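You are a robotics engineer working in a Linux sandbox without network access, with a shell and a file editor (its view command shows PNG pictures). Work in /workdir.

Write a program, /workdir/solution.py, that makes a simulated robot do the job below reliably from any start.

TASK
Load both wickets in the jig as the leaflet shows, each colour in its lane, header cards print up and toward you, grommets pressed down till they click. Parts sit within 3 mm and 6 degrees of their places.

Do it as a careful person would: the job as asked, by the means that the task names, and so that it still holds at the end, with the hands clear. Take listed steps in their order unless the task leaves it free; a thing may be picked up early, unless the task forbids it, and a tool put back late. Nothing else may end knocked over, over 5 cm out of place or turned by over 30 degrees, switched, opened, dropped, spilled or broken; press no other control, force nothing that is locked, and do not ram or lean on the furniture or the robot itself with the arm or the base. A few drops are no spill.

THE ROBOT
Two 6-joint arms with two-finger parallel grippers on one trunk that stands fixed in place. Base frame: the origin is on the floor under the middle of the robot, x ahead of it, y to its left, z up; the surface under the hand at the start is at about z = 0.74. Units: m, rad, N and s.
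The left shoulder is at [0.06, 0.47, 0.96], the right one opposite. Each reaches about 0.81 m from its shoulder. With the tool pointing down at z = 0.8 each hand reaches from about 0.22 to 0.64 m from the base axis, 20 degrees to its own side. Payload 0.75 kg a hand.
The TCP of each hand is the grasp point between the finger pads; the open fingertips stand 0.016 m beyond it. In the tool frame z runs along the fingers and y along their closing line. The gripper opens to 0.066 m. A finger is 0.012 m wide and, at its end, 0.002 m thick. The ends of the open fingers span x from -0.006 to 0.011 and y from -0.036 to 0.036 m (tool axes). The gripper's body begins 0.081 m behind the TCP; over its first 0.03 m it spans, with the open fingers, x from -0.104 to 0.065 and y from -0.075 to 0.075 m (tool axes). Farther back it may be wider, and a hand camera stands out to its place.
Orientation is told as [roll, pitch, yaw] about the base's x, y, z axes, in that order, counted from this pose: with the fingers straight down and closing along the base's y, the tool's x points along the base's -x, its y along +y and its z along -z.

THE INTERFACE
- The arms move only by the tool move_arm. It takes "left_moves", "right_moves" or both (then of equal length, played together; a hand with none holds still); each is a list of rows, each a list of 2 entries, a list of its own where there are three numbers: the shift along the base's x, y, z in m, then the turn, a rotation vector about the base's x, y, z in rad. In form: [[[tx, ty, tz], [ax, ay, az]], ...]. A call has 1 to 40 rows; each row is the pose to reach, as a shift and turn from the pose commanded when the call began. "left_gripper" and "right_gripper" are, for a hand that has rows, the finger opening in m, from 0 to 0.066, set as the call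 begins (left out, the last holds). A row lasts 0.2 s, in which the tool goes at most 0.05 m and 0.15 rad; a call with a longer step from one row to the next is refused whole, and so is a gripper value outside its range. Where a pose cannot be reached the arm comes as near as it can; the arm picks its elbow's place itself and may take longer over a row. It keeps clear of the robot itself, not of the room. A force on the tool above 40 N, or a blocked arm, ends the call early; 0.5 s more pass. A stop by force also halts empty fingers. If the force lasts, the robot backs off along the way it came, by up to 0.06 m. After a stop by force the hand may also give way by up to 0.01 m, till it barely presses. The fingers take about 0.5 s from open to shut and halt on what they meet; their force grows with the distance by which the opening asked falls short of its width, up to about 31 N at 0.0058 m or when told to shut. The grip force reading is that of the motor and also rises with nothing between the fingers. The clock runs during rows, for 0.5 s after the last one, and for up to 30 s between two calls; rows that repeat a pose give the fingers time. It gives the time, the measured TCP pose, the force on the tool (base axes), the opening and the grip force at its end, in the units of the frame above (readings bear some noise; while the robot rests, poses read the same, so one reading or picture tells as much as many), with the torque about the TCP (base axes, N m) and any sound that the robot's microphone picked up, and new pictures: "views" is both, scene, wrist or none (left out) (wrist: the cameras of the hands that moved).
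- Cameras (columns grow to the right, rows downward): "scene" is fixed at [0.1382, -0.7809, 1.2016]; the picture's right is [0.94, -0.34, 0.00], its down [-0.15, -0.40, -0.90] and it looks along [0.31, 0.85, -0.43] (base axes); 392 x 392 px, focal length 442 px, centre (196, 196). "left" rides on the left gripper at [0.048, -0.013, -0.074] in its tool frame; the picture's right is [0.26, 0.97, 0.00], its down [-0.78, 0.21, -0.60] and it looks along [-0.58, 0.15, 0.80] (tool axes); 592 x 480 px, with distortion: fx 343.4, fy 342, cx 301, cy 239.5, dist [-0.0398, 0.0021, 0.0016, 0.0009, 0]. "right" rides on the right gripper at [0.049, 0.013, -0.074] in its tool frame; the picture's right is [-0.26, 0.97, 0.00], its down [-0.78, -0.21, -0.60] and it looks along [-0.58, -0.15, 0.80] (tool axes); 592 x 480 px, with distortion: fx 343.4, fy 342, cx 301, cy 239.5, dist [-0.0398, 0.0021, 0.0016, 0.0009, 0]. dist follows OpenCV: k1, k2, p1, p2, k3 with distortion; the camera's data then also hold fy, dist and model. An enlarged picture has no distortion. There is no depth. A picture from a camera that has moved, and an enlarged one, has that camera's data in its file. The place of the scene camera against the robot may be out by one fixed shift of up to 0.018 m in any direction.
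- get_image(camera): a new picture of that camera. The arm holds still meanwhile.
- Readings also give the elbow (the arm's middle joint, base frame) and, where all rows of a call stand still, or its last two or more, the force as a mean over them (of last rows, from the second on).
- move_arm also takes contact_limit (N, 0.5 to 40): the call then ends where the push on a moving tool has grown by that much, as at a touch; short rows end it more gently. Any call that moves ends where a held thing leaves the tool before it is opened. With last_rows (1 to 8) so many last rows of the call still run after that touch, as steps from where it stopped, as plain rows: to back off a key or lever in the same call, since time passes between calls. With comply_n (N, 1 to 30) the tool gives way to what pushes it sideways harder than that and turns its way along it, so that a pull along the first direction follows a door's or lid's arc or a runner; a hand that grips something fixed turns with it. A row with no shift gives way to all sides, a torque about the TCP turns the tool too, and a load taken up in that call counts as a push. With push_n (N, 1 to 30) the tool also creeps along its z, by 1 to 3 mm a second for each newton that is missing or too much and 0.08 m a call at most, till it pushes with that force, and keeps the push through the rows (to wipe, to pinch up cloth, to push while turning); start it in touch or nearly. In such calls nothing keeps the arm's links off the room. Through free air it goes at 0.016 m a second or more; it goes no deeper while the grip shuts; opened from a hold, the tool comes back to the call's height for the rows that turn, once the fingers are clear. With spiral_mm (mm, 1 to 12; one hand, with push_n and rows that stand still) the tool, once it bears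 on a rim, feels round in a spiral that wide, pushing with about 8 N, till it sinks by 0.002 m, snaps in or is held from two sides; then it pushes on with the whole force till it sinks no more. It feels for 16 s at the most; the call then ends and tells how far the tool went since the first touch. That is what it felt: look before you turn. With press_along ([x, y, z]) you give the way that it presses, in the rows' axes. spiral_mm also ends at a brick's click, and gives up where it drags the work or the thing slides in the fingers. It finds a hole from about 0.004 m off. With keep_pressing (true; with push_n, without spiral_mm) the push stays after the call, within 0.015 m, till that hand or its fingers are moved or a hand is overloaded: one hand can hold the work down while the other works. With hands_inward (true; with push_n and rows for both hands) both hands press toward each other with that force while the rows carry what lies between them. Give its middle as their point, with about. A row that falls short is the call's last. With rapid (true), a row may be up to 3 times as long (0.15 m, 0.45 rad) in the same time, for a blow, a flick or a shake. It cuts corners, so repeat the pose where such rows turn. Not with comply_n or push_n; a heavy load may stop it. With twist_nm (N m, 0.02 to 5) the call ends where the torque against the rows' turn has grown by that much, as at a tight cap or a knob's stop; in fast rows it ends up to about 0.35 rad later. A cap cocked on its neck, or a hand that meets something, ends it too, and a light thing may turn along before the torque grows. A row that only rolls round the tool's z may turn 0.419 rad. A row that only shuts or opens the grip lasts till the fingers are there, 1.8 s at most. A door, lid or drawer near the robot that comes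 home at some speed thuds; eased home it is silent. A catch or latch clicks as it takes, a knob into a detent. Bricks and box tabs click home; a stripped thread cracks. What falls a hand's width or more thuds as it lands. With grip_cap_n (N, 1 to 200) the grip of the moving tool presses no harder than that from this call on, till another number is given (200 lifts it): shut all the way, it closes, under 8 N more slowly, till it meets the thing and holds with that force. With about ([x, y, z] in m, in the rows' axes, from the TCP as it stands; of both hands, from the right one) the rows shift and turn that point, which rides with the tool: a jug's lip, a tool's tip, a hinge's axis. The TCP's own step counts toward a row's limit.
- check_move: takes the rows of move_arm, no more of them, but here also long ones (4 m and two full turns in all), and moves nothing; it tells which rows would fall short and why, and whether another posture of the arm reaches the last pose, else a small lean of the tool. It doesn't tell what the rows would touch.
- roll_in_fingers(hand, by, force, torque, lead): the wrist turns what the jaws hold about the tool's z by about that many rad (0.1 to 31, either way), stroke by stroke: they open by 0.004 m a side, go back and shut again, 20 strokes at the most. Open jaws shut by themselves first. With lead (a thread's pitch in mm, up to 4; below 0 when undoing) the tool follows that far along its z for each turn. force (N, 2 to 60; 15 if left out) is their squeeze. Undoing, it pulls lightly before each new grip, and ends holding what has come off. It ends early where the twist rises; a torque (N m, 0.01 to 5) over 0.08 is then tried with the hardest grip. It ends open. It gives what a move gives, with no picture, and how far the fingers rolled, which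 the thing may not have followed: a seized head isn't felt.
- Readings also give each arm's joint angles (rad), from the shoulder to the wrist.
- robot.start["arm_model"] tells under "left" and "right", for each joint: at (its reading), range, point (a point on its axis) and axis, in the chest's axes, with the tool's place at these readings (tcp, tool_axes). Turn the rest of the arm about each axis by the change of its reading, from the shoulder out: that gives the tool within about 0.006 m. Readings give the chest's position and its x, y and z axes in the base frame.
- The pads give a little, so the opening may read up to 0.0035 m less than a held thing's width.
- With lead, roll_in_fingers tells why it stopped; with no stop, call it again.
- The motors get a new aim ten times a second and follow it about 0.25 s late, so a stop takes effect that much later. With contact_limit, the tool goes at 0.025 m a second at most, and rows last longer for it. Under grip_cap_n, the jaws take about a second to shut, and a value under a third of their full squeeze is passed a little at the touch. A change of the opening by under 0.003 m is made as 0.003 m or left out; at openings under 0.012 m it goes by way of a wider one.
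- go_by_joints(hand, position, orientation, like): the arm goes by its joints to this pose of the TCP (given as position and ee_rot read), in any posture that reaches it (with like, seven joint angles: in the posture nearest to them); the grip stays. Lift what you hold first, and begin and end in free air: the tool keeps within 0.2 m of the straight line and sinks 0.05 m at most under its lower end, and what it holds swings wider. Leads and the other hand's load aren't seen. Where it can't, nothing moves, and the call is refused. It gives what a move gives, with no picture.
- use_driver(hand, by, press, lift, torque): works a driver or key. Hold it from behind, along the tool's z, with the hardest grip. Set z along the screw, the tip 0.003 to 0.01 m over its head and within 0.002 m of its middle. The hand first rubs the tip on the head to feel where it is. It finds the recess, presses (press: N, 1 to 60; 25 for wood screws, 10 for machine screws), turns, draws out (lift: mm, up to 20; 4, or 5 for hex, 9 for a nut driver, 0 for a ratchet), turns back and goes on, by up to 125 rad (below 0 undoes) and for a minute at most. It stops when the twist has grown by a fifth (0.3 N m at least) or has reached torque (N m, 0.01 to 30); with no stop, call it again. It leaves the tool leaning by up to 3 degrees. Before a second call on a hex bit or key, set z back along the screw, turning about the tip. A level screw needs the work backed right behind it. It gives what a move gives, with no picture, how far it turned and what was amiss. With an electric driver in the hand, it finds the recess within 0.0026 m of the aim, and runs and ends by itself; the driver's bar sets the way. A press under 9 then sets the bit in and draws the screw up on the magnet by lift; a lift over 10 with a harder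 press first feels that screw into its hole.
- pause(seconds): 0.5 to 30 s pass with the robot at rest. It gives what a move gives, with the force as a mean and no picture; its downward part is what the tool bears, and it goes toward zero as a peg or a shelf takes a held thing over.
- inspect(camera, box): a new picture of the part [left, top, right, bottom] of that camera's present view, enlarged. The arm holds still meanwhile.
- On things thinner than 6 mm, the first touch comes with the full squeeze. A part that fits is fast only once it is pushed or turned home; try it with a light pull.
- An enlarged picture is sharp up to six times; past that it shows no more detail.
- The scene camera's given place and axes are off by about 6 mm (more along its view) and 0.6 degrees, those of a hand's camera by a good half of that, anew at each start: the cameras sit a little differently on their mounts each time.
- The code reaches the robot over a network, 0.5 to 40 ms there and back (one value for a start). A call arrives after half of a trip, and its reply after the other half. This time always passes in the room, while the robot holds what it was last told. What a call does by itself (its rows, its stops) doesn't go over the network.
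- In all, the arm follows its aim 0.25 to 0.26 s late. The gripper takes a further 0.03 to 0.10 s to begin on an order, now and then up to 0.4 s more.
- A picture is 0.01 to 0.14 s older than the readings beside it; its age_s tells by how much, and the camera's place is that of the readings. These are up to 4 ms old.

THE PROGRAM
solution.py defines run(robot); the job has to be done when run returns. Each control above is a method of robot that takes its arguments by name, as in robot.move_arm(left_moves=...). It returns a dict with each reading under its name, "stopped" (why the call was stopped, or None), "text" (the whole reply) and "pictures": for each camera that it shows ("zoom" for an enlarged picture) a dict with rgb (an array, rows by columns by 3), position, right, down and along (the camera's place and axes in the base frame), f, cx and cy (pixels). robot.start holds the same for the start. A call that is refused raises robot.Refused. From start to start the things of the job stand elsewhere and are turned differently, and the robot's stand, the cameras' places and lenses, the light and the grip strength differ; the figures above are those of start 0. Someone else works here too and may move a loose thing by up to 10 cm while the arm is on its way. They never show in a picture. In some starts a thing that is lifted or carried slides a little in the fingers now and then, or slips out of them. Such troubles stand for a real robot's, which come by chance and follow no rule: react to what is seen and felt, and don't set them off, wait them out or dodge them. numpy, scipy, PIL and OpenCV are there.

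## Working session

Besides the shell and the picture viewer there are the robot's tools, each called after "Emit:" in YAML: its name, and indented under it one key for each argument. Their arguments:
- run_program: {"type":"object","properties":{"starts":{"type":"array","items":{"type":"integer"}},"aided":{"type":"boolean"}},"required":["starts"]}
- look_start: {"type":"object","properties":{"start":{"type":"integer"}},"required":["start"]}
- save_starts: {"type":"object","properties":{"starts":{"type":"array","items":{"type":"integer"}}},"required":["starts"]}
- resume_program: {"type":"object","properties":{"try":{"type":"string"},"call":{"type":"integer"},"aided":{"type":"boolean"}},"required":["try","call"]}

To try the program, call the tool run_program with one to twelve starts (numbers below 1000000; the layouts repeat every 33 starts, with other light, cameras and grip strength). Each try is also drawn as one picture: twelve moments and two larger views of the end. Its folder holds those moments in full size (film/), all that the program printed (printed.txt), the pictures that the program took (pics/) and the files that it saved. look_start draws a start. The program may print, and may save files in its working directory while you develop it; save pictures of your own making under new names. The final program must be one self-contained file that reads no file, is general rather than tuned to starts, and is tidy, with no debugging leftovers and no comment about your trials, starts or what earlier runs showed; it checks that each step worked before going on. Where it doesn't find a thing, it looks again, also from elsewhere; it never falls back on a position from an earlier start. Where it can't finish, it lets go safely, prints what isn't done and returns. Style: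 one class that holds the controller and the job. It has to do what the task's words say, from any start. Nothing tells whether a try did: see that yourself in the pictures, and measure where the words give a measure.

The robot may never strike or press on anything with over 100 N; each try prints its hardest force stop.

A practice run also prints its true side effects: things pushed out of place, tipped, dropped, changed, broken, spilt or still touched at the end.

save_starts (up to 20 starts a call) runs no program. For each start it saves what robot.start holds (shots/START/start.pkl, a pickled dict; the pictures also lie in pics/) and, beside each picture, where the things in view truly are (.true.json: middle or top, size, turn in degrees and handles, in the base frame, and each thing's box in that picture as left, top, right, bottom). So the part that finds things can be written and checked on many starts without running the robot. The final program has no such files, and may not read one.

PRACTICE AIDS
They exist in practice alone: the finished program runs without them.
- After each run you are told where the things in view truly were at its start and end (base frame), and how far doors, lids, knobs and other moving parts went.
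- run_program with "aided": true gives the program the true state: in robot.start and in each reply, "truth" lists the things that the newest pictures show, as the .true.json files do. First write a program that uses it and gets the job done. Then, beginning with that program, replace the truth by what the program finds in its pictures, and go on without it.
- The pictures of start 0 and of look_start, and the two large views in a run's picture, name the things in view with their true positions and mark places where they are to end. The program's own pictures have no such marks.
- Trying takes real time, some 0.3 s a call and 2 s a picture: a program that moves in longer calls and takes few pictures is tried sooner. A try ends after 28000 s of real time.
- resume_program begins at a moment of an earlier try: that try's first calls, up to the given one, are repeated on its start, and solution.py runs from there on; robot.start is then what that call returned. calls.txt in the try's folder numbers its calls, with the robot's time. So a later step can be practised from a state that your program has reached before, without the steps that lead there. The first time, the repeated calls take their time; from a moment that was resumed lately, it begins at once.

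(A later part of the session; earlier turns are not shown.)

```bash
cd /workdir && sed -n 1200,1600p solution.py
```

```text
        for view in views:
            self.mask_known(view)
        return views

    def gather(self, kind, views, area):
        """Adds a missing thing that shows in the views, if a closer look bears it out."""
        fit = self.best_fit(kind, views, area)
        if fit:
            middle = middle_of(kind, fit.pose)
            views = self.look_round(middle, 0.16 + 0.5 * np.ptp(BOXES[kind], axis=0).max(), 0.3)
            fit = views and self.best_fit(kind, views, middle[:2] + [[-0.03], [0.03]])
        if fit and (fit.support > 0.65 or self.is_plainly_grommet(kind, fit)):
            self.add(kind, self.let_down(kind, fit, views) if kind in FLAT else fit.pose, astray=True)

    def let_down(self, kind, fit, views):
        """A flat part's pose at rest on what lies under it, unless the given free fit is far from that or better."""
        middle = middle_of(kind, fit.pose)[:2]
        relief = relief_of(self.solids(without=self.of_kind("wicket", "leaflet")), [middle, middle])
        guess = self.dropped(kind, seats(kind)[0], np.append(middle, heading(fit.pose))[None], relief)[0]
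        resting = self.fit_resting(kind, guess, views, 0.002)
        near = length(middle_of(kind, resting.pose) - middle_of(kind, fit.pose)) < 0.01
        alike = near and resting.pose[:3, 2] @ fit.pose[:3, 2] > np.cos(0.26)
        return resting.pose if alike and resting.support > fit.support - 0.2 else fit.pose

    def nearest_arm(self, point):
        return min(self.arms, key=lambda arm: length(apply(arm.base, arm.shoulder) - point))

    def search(self):
        """Looks for the missing things: where one was last seen, also from close by, then over the whole table."""
        patches = apply(self.arms[0].base, grid((0.32, 0.57), np.arange(-0.46, 0.6, 0.21), [TABLE_Z]))
        patches = [(patch, 0.34) for patch in patches[np.argsort(length(patches - self.last_seen))]]
        for turn, (patch, distance) in product((0, 0.6), [(self.last_seen, 0.34), (self.last_seen, 0.18), *patches]):
            if not self.missing() or not self.patience:
                return
            self.patience -= 1
            views, area = self.look_round(patch, distance, turn), patch[:2] + distance * np.array([[-0.41], [0.41]])
            for kind in self.missing() if views else ():
                if kind == "wicket":
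                    self.check_holders()
                if kind in self.missing():
                    self.gather(kind, views, area)
                if kind != "grommet" and kind in self.missing():
                    self.survey(views, area, [kind])

    # ---------------------------------------------------------------- planning

    @staticmethod
    def ways(kind):
        """The turns under which a part stays the same."""
        return spin(2, np.radians(np.arange(0, 360, {"grommet": 15, "wicket": 180}.get(kind, 360))))

    def holds(self, kind):
        """The ways to hold a part: tool poses in its frame, widths, costs and whether the camera faces the holes."""
        leans, around = np.radians(np.arange(-50, 51, 5)), np.radians(np.arange(0, 360, 15))
        if kind == "grommet":
            rows = grid([0], [0], [0.0065], around, leans, [0.014], [0])
        elif kind == "wicket":
            leans = np.radians(np.r_[-150:-110:10, -110:111:5, 120:151:10])
            rows = np.vstack([grid([0], [0], [0.052, 0.07], [0, np.pi], leans, [0.036], [0]),
                              grid([0], [LEG_Y, -LEG_Y], [0.052, 0.07], around, leans, [0.004], [1.5])])
        else:
            middle = BOXES[kind][:, 0].mean()
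            along = [0.004] if kind == "header" else np.arange(-0.06, 0.061, 0.015)
            height = 0.004 if kind in WADS else -0.002
            rows = grid(middle + np.array(along), [0], [height], [0, np.pi], leans, [0.056], [0])
            rows[:, 6] = ((rows[:, 0] - middle) / 0.035) ** 2
            if kind == "header":
                rows = np.vstack([rows, grid([middle], [0], [-0.002], [np.pi / 2, -np.pi / 2], leans, [0.042], [2])])
            rows[:, 2] += 0.005 * abs(np.sin(rows[:, 4]))
        yaws, leans, widths, costs = rows[:, 3:].T
        pinch = TIP - (0, 0, 0.002 * (kind == "wicket"))
        poses = frame(rows[:, :3]) @ spin(2, yaws) @ spin(1, -leans) @ DOWN @ frame(-pinch)
        if kind == "wicket":  # a camera in its plane measures it badly
            costs = costs + 4 * np.exp(-(apply(poses, EYE)[:, 0] / 0.025) ** 2)
        own = np.array([planes(block) for block in blocks(kind)])
        usable = self.room_for_hand(poses, widths, own, floor=-1) > 0.001
        return Record(poses=poses[usable], widths=widths[usable], costs=costs[usable],
                      facing=((yaws == 0) | (kind not in FLAT))[usable])

    def makeshift_holds(self, thing):
        """More ways to hold a part as it lies, good enough to take it out into the open.

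        A flat part on a slant may be taken with upright fingers, too, and a grommet from any side like a ball.
        """
        if thing.kind == "grommet":
            yaws, leans, rolls = np.radians(grid(np.arange(0, 360, 15), np.arange(-45, 46, 15), (-20, 0, 20))).T
            tools = frame(middle_of(thing.kind, thing.pose)) @ spin(2, yaws) @ spin(1, -leans) @ spin(0, rolls)
            poses = inverse(thing.pose) @ tools @ DOWN @ frame((0, 0, 0.002) - TIP)
            widths = np.round(0.012 * abs(poses[:, 2, 1]) + 0.014 * length(poses[:, :2, 1]), 3)
            clear = self.room_for_hand(thing.pose @ poses, widths, self.loaded(), floor=-1) > 0.001
            costs = 500 * abs(widths - 0.014) + 3 * abs(rolls) + LAST_RESORT * ~clear
            return Record(poses=poses, widths=widths, costs=costs)
        holds = self.holds(thing.kind)
        if thing.kind == "wicket":
            return holds
        roll = np.arctan2(*thing.pose[2, 1:3])
        level = spin(0, -roll) @ frame((0, 0, -BOXES[thing.kind][1, 1] * abs(np.sin(roll))))
        return Record(poses=np.concatenate([holds.poses, level @ holds.poses]), costs=np.tile(holds.costs, 2),
                      widths=np.append(holds.widths, holds.widths * np.cos(roll)))

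    @staticmethod
    def gape(width):
        """The opening with which the fingers pass a part of this width."""
        return min(width + 0.012, OPEN) if width else 0.0

    def room_for_hand(self, poses, widths, solids, floor=0.0):
        """The clearance of the hand at each pose, its fingers opened to pass these widths."""
        gaps = np.zeros(len(poses))
        for width in np.unique(widths):
            alike = widths == width
            gaps[alike] = self.clearance(poses[alike], self.hand_spheres(self.gape(width)), solids, floor)
        return gaps

    def strain(self, arm, kind, poses, holds, solids=None, care=0.6, most_lean=MOST_LEAN):
        """The cost of each hold (columns) on a part at each pose (rows); infinite where it can't be had.

        care is the weight of the tool's lean.
        """
        tools = poses[:, None] @ holds.poses
        q, room = self.joints_for(arm, tools)
        leans = np.arccos(np.clip(-tools[..., 2, 2], -1, 1))
        costs = 0.02 / (abs(room) + 0.02) + 0.05 * q[..., 5] ** 2 + 0.4 / q[..., 2] ** 4
        costs += care * (leans ** 2 + 6 * leans ** 4)
        costs += sum(2 * np.exp(-(length(q - shunned) / 0.25) ** 2) for shunned in arm.shunned)
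        costs[(room <= 0) | (leans > most_lean)] = np.inf
        if solids is not None:
            rows, columns = np.nonzero(costs < np.inf)
            tools, widths = tools[rows, columns], holds.widths[columns]
            bottoms = apply(poses, corners(BOXES[kind]))[rows, :, 2].min(-1)
            tips = apply(tools, finger_blocks(0)[0])[..., 2].min(-1)
            tools[:, 2, 3] += np.maximum(bottoms + 0.0015 - tips, 0)
            gaps = np.minimum(*(self.room_for_hand(raised(tools, rise), widths, solids) for rise in (0, 0.02)))
            reachable = self.joints_for(arm, raised(tools, 0.06))[1] > -0.1
            tightness = 0.0005 / (np.maximum(gaps, 0) + 0.0005) - 2000 * np.minimum(gaps, 0)
            costs[rows, columns] += np.where((gaps > -0.003) & reachable, tightness, np.inf)
        return costs

    @staticmethod
    def standoff(poses, openings, solids):
        """How far the tool must rise from each pose till its fingertips, so far apart, clear what is under them."""
        tips = finger_blocks(0)[:2, ::2] + np.multiply.outer(openings, [[(0, 0.5, 0)], [(0, -0.5, 0)]])
        tips = apply(poses, tips.reshape(-1, 8, 3))
        return (ground(tips, solids) - tips[..., 2]).max(-1)

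    def overreach(self, thing, holds, widths):
        """How far each hold must be raised lest the fingers shut on a thing under a card as well; mostly zero."""
        poses, solids = thing.pose @ holds, self.solids(without=[thing])
        wide, narrow = (self.standoff(poses, widths + play, solids) + 0.0015 for play in (0.01, -0.003))
        return np.where((narrow > np.maximum(wide + 0.002, 0)) & (widths > 0) & (thing.kind in CARDS), narrow, 0)

    def pick_costs(self, arm, thing, holds, solids):
        """The cost of each hold on a part where it lies; a stray one may be hidden from the camera or on a stack."""
        costs = holds.costs + self.strain(arm, thing.kind, thing.pose[None], holds, solids)[0]
        if thing.astray:
            eyes = apply(raised(thing.pose @ holds.poses, 0.03), EYE)
            costs += 3 * hidden(middle_of(thing.kind, thing.pose), eyes, solids)
            costs += 8 * (self.overreach(thing, holds.poses, holds.widths) > 0)
        return costs

    def grasp_for(self, thing, holds, solids):
        """The cheapest of the holds on a part where it lies, with either arm."""
        costs = [self.pick_costs(arm, thing, holds, solids) for arm in self.arms]
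        arm, hold = np.unravel_index(np.argmin(costs), np.shape(costs))
        return Record(cost=np.min(costs), arm=self.arms[arm], thing=thing,
                      hold=holds.poses[hold], width=holds.widths[hold])

    def spots(self, kind, seat, solids):
        """Free spots on the table or the jig where a part can be put down so, and costs for the cramped ones."""
        spots = self.random.uniform((0.2, -0.3, -np.pi), (0.55, 0.4, np.pi), (12000, 3))
        poses = frame(apply(self.arms[0].base, spots * (1, 1, 0)) * (1, 1, 0), spots * (0, 0, 1))
        footing = apply(poses, np.clip(apply(seat, corners(BOXES[kind])), -0.04, 0.04))
        on_jig = ((footing > BOXES["jig"][0]) & (footing < BOXES["jig"][1]))[..., :2].all((1, 2))
        poses[on_jig, 2, 3] = JIG_TOP
        spheres = self.part_spheres(kind, seat)
        gaps = self.clearance(poses, spheres, solids, floor=-1)
        if on_jig.any():
            gaps[on_jig] = self.clearance(poses[on_jig], spheres, solids[1:], floor=-1)
        free = np.flatnonzero(gaps > 0.008)[:1500]
        return poses[free] @ seat, 0.01 / gaps[free]

    def plan(self, thing, place, later=None):
        """The cheapest way to take a part to its place, straight or by a spot where it is put down first.

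        With later, the solids that will be there when the part is due, it is only put down for now.
        """
        kind, holds, now = thing.kind, self.holds(thing.kind), self.solids(without=[thing])
        then = now if later is None else np.concatenate([now, later])
        ways, care, routes, picks, sets = self.ways(kind), 3 if kind == "grommet" else 1.4, [], {}, {}
        for arm in self.arms:
            ends = self.strain(arm, kind, place.pose @ ways, holds, then, care) + np.where(holds.facing, 0, np.inf)
            picks[arm.side] = self.pick_costs(arm, thing, holds, now)
            sets[arm.side] = holds.costs + ends.min(0)
            costs = picks[arm.side] + ends + (0 if later is None else np.inf)
            way, hold = np.unravel_index(costs.argmin(), costs.shape)
            routes.append(Record(cost=costs.min(), arm=arm, hold=hold, way=ways[way], spot=None))
        if min(route.cost for route in routes) > DETOUR + 1:
            spots, cramped = self.spots(kind, seats(kind)[0], then)
            for giver, taker in product(self.arms if len(spots) else [], repeat=2):
                chosen = np.arange(len(spots))
                for obstacles in (None, then):
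                    first, second = (self.via(arm, kind, spots[chosen], holds, costs[arm.side], obstacles)
                                     for arm, costs in ((giver, picks), (taker, sets)))
                    costs = first.min(1) + second.min(1) + cramped[chosen]
                    costs += length(spots[chosen, :3, 3] - thing.pose[:3, 3])
                    best = np.argsort(costs)[:80]
                    chosen = chosen[best]
                hold = first[best[0]].argmin()
                routes.append(Record(cost=costs[best[0]] + DETOUR, arm=giver, hold=hold, spot=spots[chosen[0]]))
        route = min(routes, key=lambda route: route.cost)
        route.thing, route.width, route.hold = thing, holds.widths[route.hold], holds.poses[route.hold]
        return route

    def loose(self, kind):
        """The parts of a kind that aren't placed yet, from right to left."""
        return sorted((thing for thing in self.of_kind(kind) if not thing.placed), key=lambda thing: thing.pose[1, 3])

    def choose(self, place):
        """The route of the loose part that suits a place: one that is astray, else the one on the same side."""
        things = self.loose(place.kind)
        if not things:
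            raise Trouble(f"no {place.kind} was found")
        rank = sum(other.kind == place.kind and not other.thing and other.pose[1, 3] < place.pose[1, 3]
                   for other in self.places)
        for thing in things:
            if thing.kind == "grommet" and thing.pose[2, 2] < 0.5:  # it lies on its side, so either end may come up
                cost, pose = self.plan(thing, place).cost, thing.pose
                thing.pose = pose @ frame((0, 0, BOXES["grommet"][1, 2]), (np.pi, 0, 0))
                thing.pose = pose if cost < self.plan(thing, place).cost else thing.pose
        routes = [self.plan(thing, place) for thing in things]
        costs = [length(thing.pose[:3, 3] - place.pose[:3, 3]) if place.kind in WADS else 10 * abs(n - rank)
                 for n, thing in enumerate(things)]
        costs = [cost + min(route.cost, 30) - 50 * route.thing.astray for route, cost in zip(routes, costs)]
        return routes[np.argmin(costs)]

    def far_grommet(self):
        """A route that brings near a grommet which the loaded jig would put out of easy reach, or None."""
        later, holds = solids_of(self.places[:-4]), self.holds("grommet")
        for thing, place in zip(self.loose("grommet"), sorted(self.places[-4:], key=lambda place: place.pose[1, 3])):
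            now = self.solids(without=[thing])
            then = np.concatenate([now, later])
            if self.grasp_for(thing, holds, then).cost > self.grasp_for(thing, holds, now).cost + 0.5:
                route = self.plan(thing, place, later)
                if route.cost < np.inf:
                    return route
        return None

    def via(self, arm, kind, spots, holds, costs, solids):
        """The costs of the holds with the strain at each spot added; only the cheapest holds are tried."""
        upright = -(spots[0] @ holds.poses)[:, 2, 2] > np.cos(MOST_LEAN)
        tried = np.argsort(np.where(upright, costs, np.inf))[:40]
        total = np.full((len(spots), len(costs)), np.inf)
        some = Record(poses=holds.poses[tried], widths=holds.widths[tried])
        total[:, tried] = costs[tried] + self.strain(arm, kind, spots, some, solids)
        return total

    # ---------------------------------------------------------------- handling

    def go_over(self, arm, pose, opening=None):
        """Travels to a tool pose in free air."""
        self.take_turn(arm)
        self.travel(arm, self.joints_for(arm, pose)[0], opening)

    def widest(self, pose, least):
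        """The widest opening, which hides the least from the camera, for which there is room at a tool pose."""
        for opening in (OPEN, 0.045, 0.03):
            if opening > least and self.clearance(pose[None], self.hand_spheres(opening), self.solids())[0] > 0.006:
                return opening
        return least

    def measure(self, thing, view, doubt):
        """Measures a resting thing anew. False if it doesn't show where it was, None if that place is hidden."""
        fit = self.fit_resting(thing.kind, thing.pose, [view], doubt, [thing])
        if fit.count < 15:
            return None
        if fit.support < (0.4 if self.is_plainly_grommet(thing.kind, fit) else 0.6 if fit.colour > 0.4 else 0.75):
            return False
        thing.pose = fit.pose
        return True

    def confirm(self, arm, thing, doubt):
        """Measures a part with the hand's camera, or strikes it; a stray grommet may be hidden. Returns the view."""
        view = self.look(arm)
        shows = self.measure(thing, view, doubt)
        if not (shows or shows is None and thing.kind == "grommet" and thing.astray):
            self.forget(thing)
            raise Trouble(f"the {thing.kind} isn't where it was")
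        return view

    @staticmethod
    def shows_print(view, header):
        """Whether a header's top is mottled along its line of print."""
        spots = grid(np.linspace(-0.018, -0.014, 5), np.linspace(-0.018, 0.018, 73), [BOXES["header"][1, 2]])
        pixels = project(view, apply(inverse(view.camera) @ header.pose, spots)).reshape(5, -1, 2)
        shades, shown = np.log(sample(view.image, pixels)[..., 0] + 4), sample(view.free, pixels) > 0.9
        if shown.mean() < 0.2:
            raise Trouble("a header's face doesn't show")
        return np.percentile(abs(shades - cv2.blur(shades, (9, 1)))[shown], 60) > 0.022

    def reach(self, route):
        """Measures a part from close by and brings the fingers to its hold, but no deeper than what lies under them."""
        arm, thing, hold = route.arm, route.thing, route.hold
        if route.cost == np.inf:
            self.forget(thing)
            raise Trouble(f"the {thing.kind} can't be reached")
        clear = apply(thing.pose, corners(BOXES[thing.kind]))[:, 2].max() - apply(thing.pose @ hold, TIP)[2] + 0.02
        opening = self.widest(raised(thing.pose @ hold, clear), self.gape(route.width))
        self.go_over(arm, raised(thing.pose @ hold, clear + 0.01), opening)
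        for doubt in (0.003, 0.001):
            self.settle(arm, raised(thing.pose @ hold, clear))
            view = self.confirm(arm, thing, doubt)
        if thing.kind == "header" and not thing.blank and not self.shows_print(view, thing):
            thing.blank = True
            raise Trouble("a header lies print down")
        standoff = self.standoff(thing.pose @ hold, self.gape(route.width), self.solids())[0] - 0.0005
        pose = raised(thing.pose @ hold, max(standoff, self.overreach(thing, hold, route.width)[0]))
        self.set_fingers(arm, self.gape(route.width))
        self.approach(arm, raised(pose, 0.005), TIP, 0.0008)
        self.sink(arm, pose, TIP)

    def grasp(self, route):
        """Shuts the fingers on a part."""
        arm, thing = route.arm, route.thing
        self.reach(route)
        self.set_fingers(arm, 0, SQUEEZE.get(thing.kind, 12))
        for _ in range(3):
            if arm.opening > route.width + 0.002:  # the fingertips drag on what lies under them
                self.nod(arm, 0.0007)
        if thing.kind not in SQUEEZE:
            self.set_fingers(arm, 0)
        least = 0.012 if thing.kind == "grommet" else route.width  # a grommet may turn between the pads
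        if not least - 0.0045 < arm.opening < route.width + 0.002:
            self.forget(thing)
            raise Trouble(f"the fingers missed the {thing.kind}")
        arm.grip = inverse(self.tool(arm)) @ thing.pose
        arm.grip[1, 3] = inverse(route.hold)[1, 3]
        arm.held, arm.width = thing, arm.opening

    def ways_out(self, thing, fixed):
        """Level shifts clear of the fixed solids: first those after which a part is best taken, then into the open."""
        kind, holds = thing.kind, self.holds(thing.kind)
        pose = levelled(kind, thing.pose) if kind in FLAT else thing.pose
        shifts = grid(np.linspace(-0.04, 0.04, 9), np.linspace(-0.04, 0.04, 9), [0])
        spheres = self.part_spheres(kind, pose)
        stages = [frame(share * shifts + (0, 0, 0.001)) for share in (0, 0.2, 0.5, 0.8, 1.1)]
        gaps, all_gaps = (np.array([self.clearance(stage, spheres, solids, floor=-1) for stage in stages])
                          for solids in (fixed, self.solids(without=[thing])))
        costs = [holds.costs + self.strain(arm, kind, frame(0.7 * shifts) @ pose, holds, fixed) for arm in self.arms]
        costs = np.min(costs, (0, 2)) + 10 * length(shifts) + 2 * (all_gaps.min(0) < gaps.min(0) - 0.001)
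        openness = 3 * np.minimum(gaps[-1], 0.03) + length(shifts) + self.random.random(len(shifts)) / 50
        costs = np.minimum(costs, 50 - openness)
        usable = (gaps.min(0) >= np.minimum(gaps[0], 0.0005)) & shifts.any(1)
        return shifts[usable][np.argsort(costs[usable])]

    @staticmethod
    def purchase(thing, way):
        """Where the shut fingertips come down to move a part that way, and how far they go before it follows."""
        if thing.kind in FLAT:
            return apply(thing.pose, BOXES[thing.kind].mean(0) * (1, 1, 2)), 0.0
        if thing.kind == "grommet":
            return middle_of(thing.kind, thing.pose) - 0.016 * way - (0, 0, 0.003), 0.006
        along = way @ thing.pose[:3, 2]  # the wire is pushed by its bar or by the inside of a leg
        height, slack = (-0.011, 0.007) if along > 0.7 else (0.015, 0.007) if along < -0.7 else (0.035, 0.013)
        return apply(thing.pose, (0, 0, height)), slack

    def stroke(self, thing, shift):
        """The route of the shut fingertips that moves a part by a shift and keeps them off what is loaded."""
        way, solids = shift / length(shift), self.solids(without=[thing])
        spot, slack = self.purchase(thing, way)
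        yaws, leans = np.radians(grid(np.arange(0, 360, 15), np.arange(-40, 41, 10))).T
        tools = frame(spot) @ spin(2, yaws) @ spin(1, -leans) @ DOWN @ frame(-TIP)
        stages = np.outer(np.linspace(0, 1, 5), shift + slack * way)
        heights = ground(spot + stages, solids)
        stages[:, 2] = np.minimum(heights - heights[0], 0)
        gaps = self.clearance(frame(stages[:, None]) @ tools, self.hand_spheres(0), self.loaded(), floor=-1).min(0)
        costs = np.where(gaps > 0.002, 0.005 / np.maximum(gaps, 0.002), np.inf)
        pushes = Record(poses=inverse(thing.pose) @ tools, widths=np.zeros(len(tools)), costs=costs)
        return Record(**vars(self.grasp_for(thing, pushes, solids)), shift=shift, run_up=slack * way)

    def shove(self, route, light):
        """Drags a part that the fingers can't get round into the open, with their shut tips pressed down.

        The light things may be swept along; they are looked for anew.
        """
        arm, thing = route.arm, route.thing
        self.reach(route)
        start = frame(route.run_up) @ self.tool(arm)
        for _ in range(4):
            rest = self.miss(arm, frame(route.shift) @ start, TIP)[:3] * (1, 1, 0) @ arm.base[:3, :3]
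            if length(rest) > 0.005 and np.hypot(*self.reply[arm.side + "_wrist_force"][:2]) < 16:
                rows = [[(share * rest).tolist(), [0, 0, 0]] for share in np.clip(np.linspace(-0.3, 1, 20), 0, 1)]
                self.read(self.robot.move_arm(**{arm.side + "_moves": rows}, push_n=4))
        self.anchor(arm)
        thing.pose = frame(self.miss(arm, start, TIP)[:3] * (-1, -1, 0)) @ thing.pose
        self.let_go(arm)
        for other in light:
            spheres = self.part_spheres(other.kind, np.eye(4))
            if self.clearance(other.pose[None], spheres, solids_of([thing]), floor=-1) < 0:
                self.forget(other)
        self.confirm(arm, thing, 0.01)

    def pick(self, route):
```

```bash
cd /workdir && sed -n 1600,2005p solution.py
```

```text
    def pick(self, route):
        """Takes a part up and measures how it sits in the fingers."""
        self.grasp(route)
        self.rise(route.arm, 0.035, 0.005)
        self.check_grip(route.arm, self.look(route.arm))

    def leg_pivots(self, arm):
        """Frames on the held wicket's legs where the fingers pinch them."""
        _, aside, height = apply(inverse(arm.grip), TIP)
        return [arm.held.pose @ frame((0, y, height)) for y in (LEG_Y, -LEG_Y) if abs(y - aside) < 1.5 * LEG_Y]

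    def check_twist(self, arm, view):
        """Notes it if a wicket has twisted between the pads. The greyness of its bar sets that off from the jig."""
        thing, (red, blue, _) = arm.held, self.tints(view)
        greyness = 300 * np.maximum(1 - np.hypot(red - GREY[0], blue - GREY[1]) / 0.35, 0)
        view = Record(**{**vars(view), "image": np.dstack([view.image[..., ::2], greyness])})
        fits = [self.locate("wicket", thing.pose, [view], TWISTED, pivot, [thing]) for pivot in self.leg_pivots(arm)]
        fit = max(fits, key=lambda fit: fit.support)
        if fit.support > 0.7 and abs(twist(inverse(thing.pose) @ fit.pose)[5]) > 0.035:
            thing.pose, arm.grip = fit.pose, inverse(self.tool(arm, view.q)) @ fit.pose

    def check_grip(self, arm, view):
        """Measures how the held part sits in the fingers; where it has slid far, the fit is repeated from there.

        The least slip is believed unless a greater one fits clearly better, since distances show poorly.
        """
        thing, tool = arm.held, self.tool(arm, view.q)
        wire, rubber = thing.kind == "wicket", thing.kind == "grommet"
        force = self.reply[arm.side + "_grip_force"] * rubber
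        if wire and arm.width > LEG_Y:
            self.check_twist(arm, view)
        for _ in range(3):
            squash = inverse(arm.grip) @ np.diag([1, 1 - SQUASH * force, 1, 1]) @ arm.grip
            slips = [(spread, tool @ frame(TIP)) for spread in (STEADY, COCKED if rubber else SLID)]
            if wire and arm.width < LEG_Y:  # held by one leg, it most likely twists about that
                slips.insert(0, (TWISTED, self.leg_pivots(arm)[0]))
            fits = [self.locate(thing.kind, thing.pose @ squash, [view], *slip, [thing]) for slip in slips]
            scores = [(fit.support - 0.5) * min(fit.count / max(fits[0].count, 1), 1) for fit in fits]
            fit = fits[0] if scores[0] + (0.06 if wire else 0.02) > max(scores) else fits[np.argmax(scores)]
            if fit.support < 0.5:
                raise Trouble(f"the {thing.kind} doesn't show in the fingers")
            last, thing.pose = thing.pose, fit.pose @ np.linalg.inv(squash)
            arm.grip, slip = inverse(tool) @ thing.pose, twist(inverse(last) @ thing.pose)
            if fit is fits[0] or length(slip[:3]) < 0.005 and length(slip[3:]) < 0.07:
                return

    def lower(self, arm, pose):
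        """Brings the held part to just over a pose, as near as the fingertips allow. Tells how far it fell short."""
        tips = apply(pose @ inverse(arm.grip), finger_blocks(arm.opening)[:2].reshape(-1, 3))
        bottom = apply(pose, corners(BOXES[arm.held.kind]))[:, 2].min()
        pose = raised(pose, max(bottom - tips[:, 2].min(), 0)) @ inverse(arm.grip)
        middle = apply(arm.grip, BOXES[arm.held.kind].mean(0))
        self.glide(arm, raised(pose, 0.003), 0.004)
        for _ in range(6):
            self.trim(arm, pose, middle, 0.0007, 5)
            if self.miss(arm, pose, middle)[2] > -0.002:
                break
            self.nod(arm, -0.002)
        return -self.miss(arm, pose, middle)[2]

    def press(self, arm, pose):
        """Pushes the held grommet down on its line, harder step by step, and tells whether it snapped home."""
        point, snaps = arm.grip[:3, 3], self.snaps
        push = -2 * self.jacobian(arm, arm.q, point)[2] / STIFFNESS  # 2 N more
        self.set_fingers(arm, 0)
        for _ in range(20):
            self.follow(arm, [arm.command + push + self.correction(arm, pose, point)] * 2, 0.004)
            if self.snaps > snaps or self.reply[arm.side + "_wrist_force"][2] > 32:
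                break
        self.relax(arm)
        self.trim(arm, pose, point, 0.0005, 6)
        return self.snaps > snaps

    def let_go(self, arm):
        """Opens the fingers and draws them up clear of the part."""
        arm.held, arm.stopped = None, False
        self.set_fingers(arm, self.gape(arm.opening + 0.002))
        self.nod(arm, 0.006)
        self.rise(arm, 0.045)
        self.set_fingers(arm, self.widest(self.tool(arm), min(arm.opening, OPEN)))

    def put_down(self, arm, spot):
        """Puts the held part down at a free spot."""
        self.go_over(arm, raised(spot, 0.03) @ inverse(arm.grip))
        with suppress(Trouble):
            self.check_grip(arm, self.look(arm))
        self.settle(arm, raised(spot, 0.012) @ inverse(arm.grip))
        self.lower(arm, spot)
        thing = arm.held
        self.let_go(arm)
        thing.pose, thing.astray = spot, True
        if thing.kind in FLAT and spot[2, 2] < 0:  # it topples, and has to be found anew
            self.forget(thing)
        else:
            self.confirm(arm, thing, 0.002)

    def set_aside(self, arm):
        """Puts the held part down wherever it can be taken up afresh."""
        thing, solids = arm.held, self.solids(without=[arm.held])
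        upright = thing.kind in FLAT or thing.kind == "grommet" and thing.pose[2, 2] > 0.7
        attitude = seats(thing.kind)[0] if upright else thing.pose
        spots, costs = self.spots(thing.kind, grounded(thing.kind, attitude), solids)
        hold = Record(poses=inverse(arm.grip)[None], widths=np.array([arm.opening]))
        costs += self.strain(arm, thing.kind, spots, hold, solids)[:, 0]
        if np.min(costs, initial=np.inf) == np.inf:
            costs = length(spots[:, :3, 3] - thing.pose[:3, 3])
        self.rise(arm, max(0.1 - thing.pose[2, 3], 0))
        self.put_down(arm, spots[costs.argmin()])

    def measure_wicket(self, lane, view):
        """Measures how a wicket stands in its slot, from all views since it was last touched."""
        lane.views.append(view)
        guess, spread = lane.wicket.pose, (0.0007, 0.0005, 0.0007, 0.02, 0.04, 0.02)
        fit = self.locate("wicket", guess, lane.views, spread, guess, [lane.wicket])
        if fit.support > 0.5 and fit.count > 10:
            lane.wicket.pose = fit.pose

    def mouth(self, place, way):
        """The pose at which a part begins to go onto the legs or into the slot."""
        if place.kind == "wicket":
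            return raised(place.pose, JIG_TOP - SLOT_FLOOR) @ way
        wicket = place.lane.wicket.pose
        turn = wrap(2 * heading(wicket)) / 2
        leg = (place.pose[1, 3] - place.lane.y) * np.sign(wicket[1, 1])
        return frame(apply(wicket, (0, leg, BOXES["wicket"][1, 2])), (0, 0, turn)) @ way

    def aim(self, arm, place, way):
        """Holds the part where the camera sees it beside its target, measures both, and gives the mouth."""
        kind, mouth = place.kind, self.mouth(place, way)
        ahead = -(mouth @ inverse(arm.grip))[:3, 0] * (1, 1, 0)
        ahead /= length(ahead)
        if kind in FLAT:
            height = max(mouth[2, 3] - 0.014 - BOXES[kind][1, 2], place.pose[2, 3] + 0.012)
            beside = frame((0, 0, height - mouth[2, 3]) - 0.032 * ahead) @ mouth
        else:
            beside = frame(0.014 * ahead + (0, 0, 0.008)) @ mouth
        self.go_over(arm, raised(beside, mouth[2, 3] + 0.02 - beside[2, 3]) @ inverse(arm.grip))
        self.settle(arm, beside @ inverse(arm.grip))
        view = self.look(arm)
        self.check_grip(arm, view)
        if kind == "wicket":
            spread = (0.001, 0.001, 0.0007, 0.002, 0.002, 0.003)
            fit = self.locate("jig", np.eye(4), [view], spread, mouth, self.of_kind("jig"))
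            return fit.pose @ mouth if fit.support > 0.6 else mouth
        self.measure_wicket(place.lane, view)
        mouth = self.mouth(place, way)
        self.rise(arm, mouth[2, 3] + 0.012 - arm.held.pose[2, 3])
        return mouth

    def thread(self, arm, mouth, depth):
        """Feeds the held part so deep through its mouth in short steps, on its line till it is guided or stalls."""
        pose, point = mouth @ inverse(arm.grip), arm.grip[:3, 3]
        self.settle(arm, raised(pose, 0.008), point)
        arc = arm.base[:3, :3] @ self.jacobian(arm, arm.q, point)[:3, 1]
        aimed = np.inf
        for _ in range(24):
            height = -self.miss(arm, pose, point)[2]
            if height < -depth or height > aimed + 0.009:
                return
            aimed = min(aimed, height) - 0.002
            if height > -0.002:
                line = frame(arc / arc[2] * (height + 0.001)) @ pose
                self.trim(arm, line, point, 0.0005 + 0.1 * max(height - 0.002, 0), 8 if height > 0.001 else 1)
            self.nod(arm, -0.002)

    def insert(self, arm, place, way):
        """Threads the held part onto the legs or into the slot.

        Where it stalls, the height of the touch tells how far the camera misjudged its distance, and it
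        is tried again, a little to each side. A wicket's distance is so unsure that it has to go down fully.
        A grommet that a stall has cocked in the fingers is given up, to be taken afresh.
        """
        wire, rubber, bias = place.kind == "wicket", place.kind == "grommet", np.zeros(3)
        depth, doubt = (0.011, 0.007) if wire else (0.006, 0 if rubber else 0.003)
        turned = [(0, 0, 1), (0, 0, -1)] if wire else []
        offsets = [(0, 0, 0), (0, 0, 0), *turned, (1, 0, 0), (-1, 0, 0), (0, 1, 0), (0, -1, 0), (2, 0, 0), (-2, 0, 0)]
        for _ in offsets:
            mouth, (ahead, aside, turn) = self.aim(arm, place, way), offsets[place.stalls % len(offsets)]
            offset = 0.0013 * self.tool(arm)[:3, :2] @ (ahead, aside) * (1, 1, 0)
            self.thread(arm, frame(bias + offset) @ mouth @ spin(2, 0.07 * turn), depth + max(bias[2], 0))
            place.lane.views = []
            view = self.look(arm)
            self.check_grip(arm, view)
            height, sight = (arm.held.pose - mouth)[2, 3], (arm.held.pose - view.camera)[:3, 3]
            if height < min(bias[2], 0) - 0.75 * depth and not (wire and self.lower(arm, place.pose @ way) > 0.008):
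                return
            bias = sight / min(sight[2], -0.05) * np.clip(height + 0.0007, -doubt, doubt)
            place.stalls += 1
            self.nod(arm, 0.012)
            self.rise(arm, 0.012)
            if rubber and arm.held.pose[2, 2] < np.cos(0.08):
                break
        raise Trouble(f"the {place.kind} doesn't go in")

    @staticmethod
    def is_threaded(thing, place):
        """Whether a part is on the legs, or in the slot, of an open place."""
        top = JIG_TOP - 0.003 if place.kind == "wicket" else LEG_TOP - 0.007
        play = 0.005 if place.kind == "grommet" else 0.007
        return (thing.kind == place.kind and not place.thing and thing.pose[2, 3] < top
                and thing.pose[2, 2] > 0.9 and length((thing.pose - place.pose)[:2, 3]) < play)

    @staticmethod
    def misfit(thing, place):
        """How far a part's middle is from where it belongs."""
        return length(middle_of(thing.kind, thing.pose) - middle_of(place.kind, place.pose))

    def seat(self, arm, place):
        """Lowers the threaded part home, presses a grommet till it snaps, lets go, and measures how it sits."""
        thing, poses = arm.held, place.pose @ self.ways(place.kind)
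        pose = poses[np.argmin(abs(wrap(heading(poses) - heading(thing.pose))))]
        if thing.kind in FLAT and thing.pose[2, 2] < np.cos(0.1):  # it would jam on the legs unless levelled first
            self.glide(arm, frame((thing.pose - pose)[:3, 3]) @ pose @ inverse(arm.grip), 0.004)
        shortfall = self.lower(arm, pose)
        if thing.kind == "grommet" and not thing.snapped:
            thing.snapped = self.press(arm, pose @ inverse(arm.grip))
        elif shortfall > 0.003:
            self.relax(arm)
        self.let_go(arm)
        thing.pose, place.tries = pose, place.tries + 1
        views = [self.look(arm), self.look_at(arm, middle_of(thing.kind, pose), 0.18, -0.7 * arm.outward, 0.1)]
        place.lane.views = [view for view in views if view]
        fit = self.fit_anyhow(thing.kind, pose, place.lane.views, 0.003 if thing.kind == "wicket" else 0.0015, [thing])
        if fit.support > 0.4:
            thing.pose = fit.pose
        elif not thing.snapped:
            self.forget(thing)
            raise Trouble(f"the {thing.kind} doesn't show in its place")
        if thing.kind == "wicket":
            place.lane.wicket = thing
        home = self.misfit(thing, place) < 0.0025 and thing.snapped == (thing.kind == "grommet")
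        if home or place.tries >= 3:
            thing.placed, place.thing = True, thing

    # ---------------------------------------------------------------- the job

    def read_lanes(self, views):
        """Lays out the places of all parts in the leaflet's order; the labels tell each lane's colour."""
        def blueness(y):
            shares = grid(np.linspace(0.1, 0.9, 5), np.linspace(0.1, 0.9, 9), [0])
            spots = LABEL[0] + shares * (LABEL[1] - LABEL[0]) + (0, y, 0)
            return sum(values_at(view, self.likeness(view, "blue") - self.likeness(view, "pink"), spots).sum()
                       for view in views)

        blue = max((LANE_Y, -LANE_Y), key=blueness)
        self.lanes = [Record(y=y, colour=colour, wicket=None, views=[]) for y, colour in zip((blue, -blue), WADS)]
        self.places, height = [], SLOT_FLOOR
        for layer in ("wicket", "backing", "wad", "wad", "header", "grommet"):
            for lane, leg in product(self.lanes, (LEG_Y, -LEG_Y) if layer == "grommet" else (0,)):
                kind = lane.colour if layer == "wad" else layer
                pose = frame((0, lane.y + leg, height))
                self.places.append(Record(kind=kind, lane=lane, pose=pose, thing=None, stalls=0, tries=0))
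            height = JIG_TOP if layer == "wicket" else height + BOXES[kind][1, 2]

    def get_ready(self):
        """Calibrates both arms and finds all things."""
        views = []
        for arm in self.arms:
            self.anchor(arm)
        for arm in self.arms:
            views += self.prepare_arm(arm) + self.overview(arm)
        self.add("pedestal", self.arms[0].base @ frame((0, 0, TABLE_Z)))
        self.read_lanes(views)
        self.find_leaflet(views)
        for y in (0, 0.15, -0.15):
            if not self.of_kind("leaflet"):
                views += self.look_round(np.array([0.1, y, 0]), 0.4, 0)
                self.find_leaflet(views)
        self.survey(views, TABLE, self.missing())
        self.check_holders()

    def recover(self):
        """Frees the hands after a trouble."""
        for arm in self.arms:
            if arm.held and arm.opening < arm.width / 2:
                self.lose(arm)
            if arm.held and not any(self.is_threaded(arm.held, place) for place in self.places):
                self.set_aside(arm)
            elif arm.opening < OPEN - 0.003 or arm.stopped:
                self.let_go(arm)

    def persist(self, step, *arguments):
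        """Repeats a step till it tells that it is done; a posture in which it went wrong is shunned from then on."""
        for _ in range(20):
            try:
                self.recover()
                self.search()
                if step(*arguments):
                    return
            except self.failures as trouble:
                print("Trouble:", trouble)
                self.active.shunned.append(self.active.q)
        raise Trouble("too many troubles")

    def free(self, thing):
        """Brings a part that can't be taken to its place from where it lies into a better position."""
        route = self.grasp_for(thing, self.makeshift_holds(thing), self.solids(without=[thing]))
        light = [other for other in self.loose("grommet") if other is not thing]
        for shift in self.ways_out(thing, self.solids(without=[thing, *light])) if route.cost > LAST_RESORT else ():
            stroke = self.stroke(thing, shift)
            if stroke.cost < np.inf:
                return self.shove(stroke, light)
        self.pick(route)
        self.set_aside(route.arm)

    def turn_over(self, thing):
        """Tips a header that lies print down past its edge to fall on its other face, or lays it ready for that."""
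        kind, holds, solids = thing.kind, self.holds(thing.kind), self.solids(without=[thing])
        holds.poses[holds.widths > 0.05, 0, 3] -= 0.007  # pinched below its middle, it topples the right way
        spots, cramped = self.spots(kind, seats(kind)[0], solids)
        spots, tipped = spots[np.argsort(cramped)[:400]], inverse(seats(kind)[0]) @ grounded(kind, spin(1, -1.9))
        goals = np.concatenate([raised(spots, height) for height in (0.015, 0.04)]) @ tipped
        picks = np.array([self.strain(arm, kind, thing.pose[None], holds, solids) for arm in self.arms])
        ends = np.array([self.strain(arm, kind, goals, holds, solids, 0.2, 1.3) for arm in self.arms])
        costs = picks + ends + 40 * goals[:, 2, 3:]
        if costs.min() == np.inf:
            stops = np.array([self.strain(arm, kind, spots, holds, solids) for arm in self.arms])
            costs, goals = picks + stops + (stops + ends.min(1, keepdims=True)).min((0, 2))[:, None], spots
        if costs.min() == np.inf:
            return self.free(thing)
        arm, goal, hold = np.unravel_index(costs.argmin(), costs.shape)
        self.pick(Record(cost=costs.min(), arm=self.arms[arm], thing=thing,
                         hold=holds.poses[hold], width=holds.widths[hold]))
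        self.put_down(self.arms[arm], goals[goal])

    def fetch_grommet(self):
        """Brings one far grommet near. True when there is none."""
        route = self.far_grommet()
        if route:
            self.pick(route)
            self.put_down(route.arm, route.spot)
        return not route

    def fill(self, place):
        """Does the next step toward having a part in a place. True when it is in."""
        for thing in self.loose(place.kind):
            if self.is_threaded(thing, place):
                if thing.kind in FLAT and self.misfit(thing, place) < 0.002:  # it has slipped right into its place
                    thing.placed, place.thing = True, thing
                else:
                    route = self.grasp_for(thing, self.holds(thing.kind), self.solids(without=[thing]))
                    self.grasp(route)
                    self.seat(route.arm, place)
                return thing.placed
        route = self.choose(place)
        if route.thing.blank:
            self.turn_over(route.thing)
        elif route.cost == np.inf:
            self.free(route.thing)
        elif route.spot is None:
            self.pick(route)
            self.insert(route.arm, place, route.way)
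            self.seat(route.arm, place)
        else:
            self.pick(route)
            self.put_down(route.arm, route.spot)
        return route.thing.placed

    def review(self):
        """Measures the uppermost parts, the headers and the grommets, once more."""
        for lane in self.lanes:
            target = np.array([-0.01, lane.y, 0.06])
            views = [self.look_at(self.nearest_arm(target), target, 0.2, yaw, -0.1) for yaw in (-0.6, 0.6)]
            views = [view for view in views if view]
            for place in self.places[-6:]:
                if place.lane is lane and views:
                    fit = self.fit_anyhow(place.kind, place.thing.pose, views, 0.0007, [place.thing])
                    if fit.support > 0.7 and fit.count > 30:
                        place.thing.pose = fit.pose
                    elif fit.support < 0.3 and fit.count > 30:
                        place.thing = None

    def report(self):
        """Prints what isn't done."""
        faults = [] if self.places else ["nothing is loaded"]
        for place in self.places:
            name = f"the {place.kind} at height {place.pose[2, 3]:.3f} m in the {place.lane.colour} lane"
            if not place.thing:
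                faults.append(f"{name} is missing")
            elif self.misfit(place.thing, place) > 0.003:
                faults.append(f"{name} is {1000 * self.misfit(place.thing, place):.0f} mm off")
            elif place.kind == "grommet" and not place.thing.snapped:
                faults.append(f"{name} didn't click")
        print("Not done: " + "; ".join(faults) if faults else "Done: both wickets are loaded.")

    def run(self):
        """Does the whole job and takes the hands away."""
        try:
            self.get_ready()
            for place in self.places:
                if place.kind != "grommet":
                    self.persist(self.fetch_grommet)
                self.persist(self.fill, place)
            self.review()
        except self.failures as trouble:
            print("Giving up:", trouble)
            with suppress(*self.failures):
                self.recover()
        for arm in self.arms:
            with suppress(*self.failures):
                self.park(arm)
        self.report()


def run(robot):
    WicketLoader(robot).run()
```

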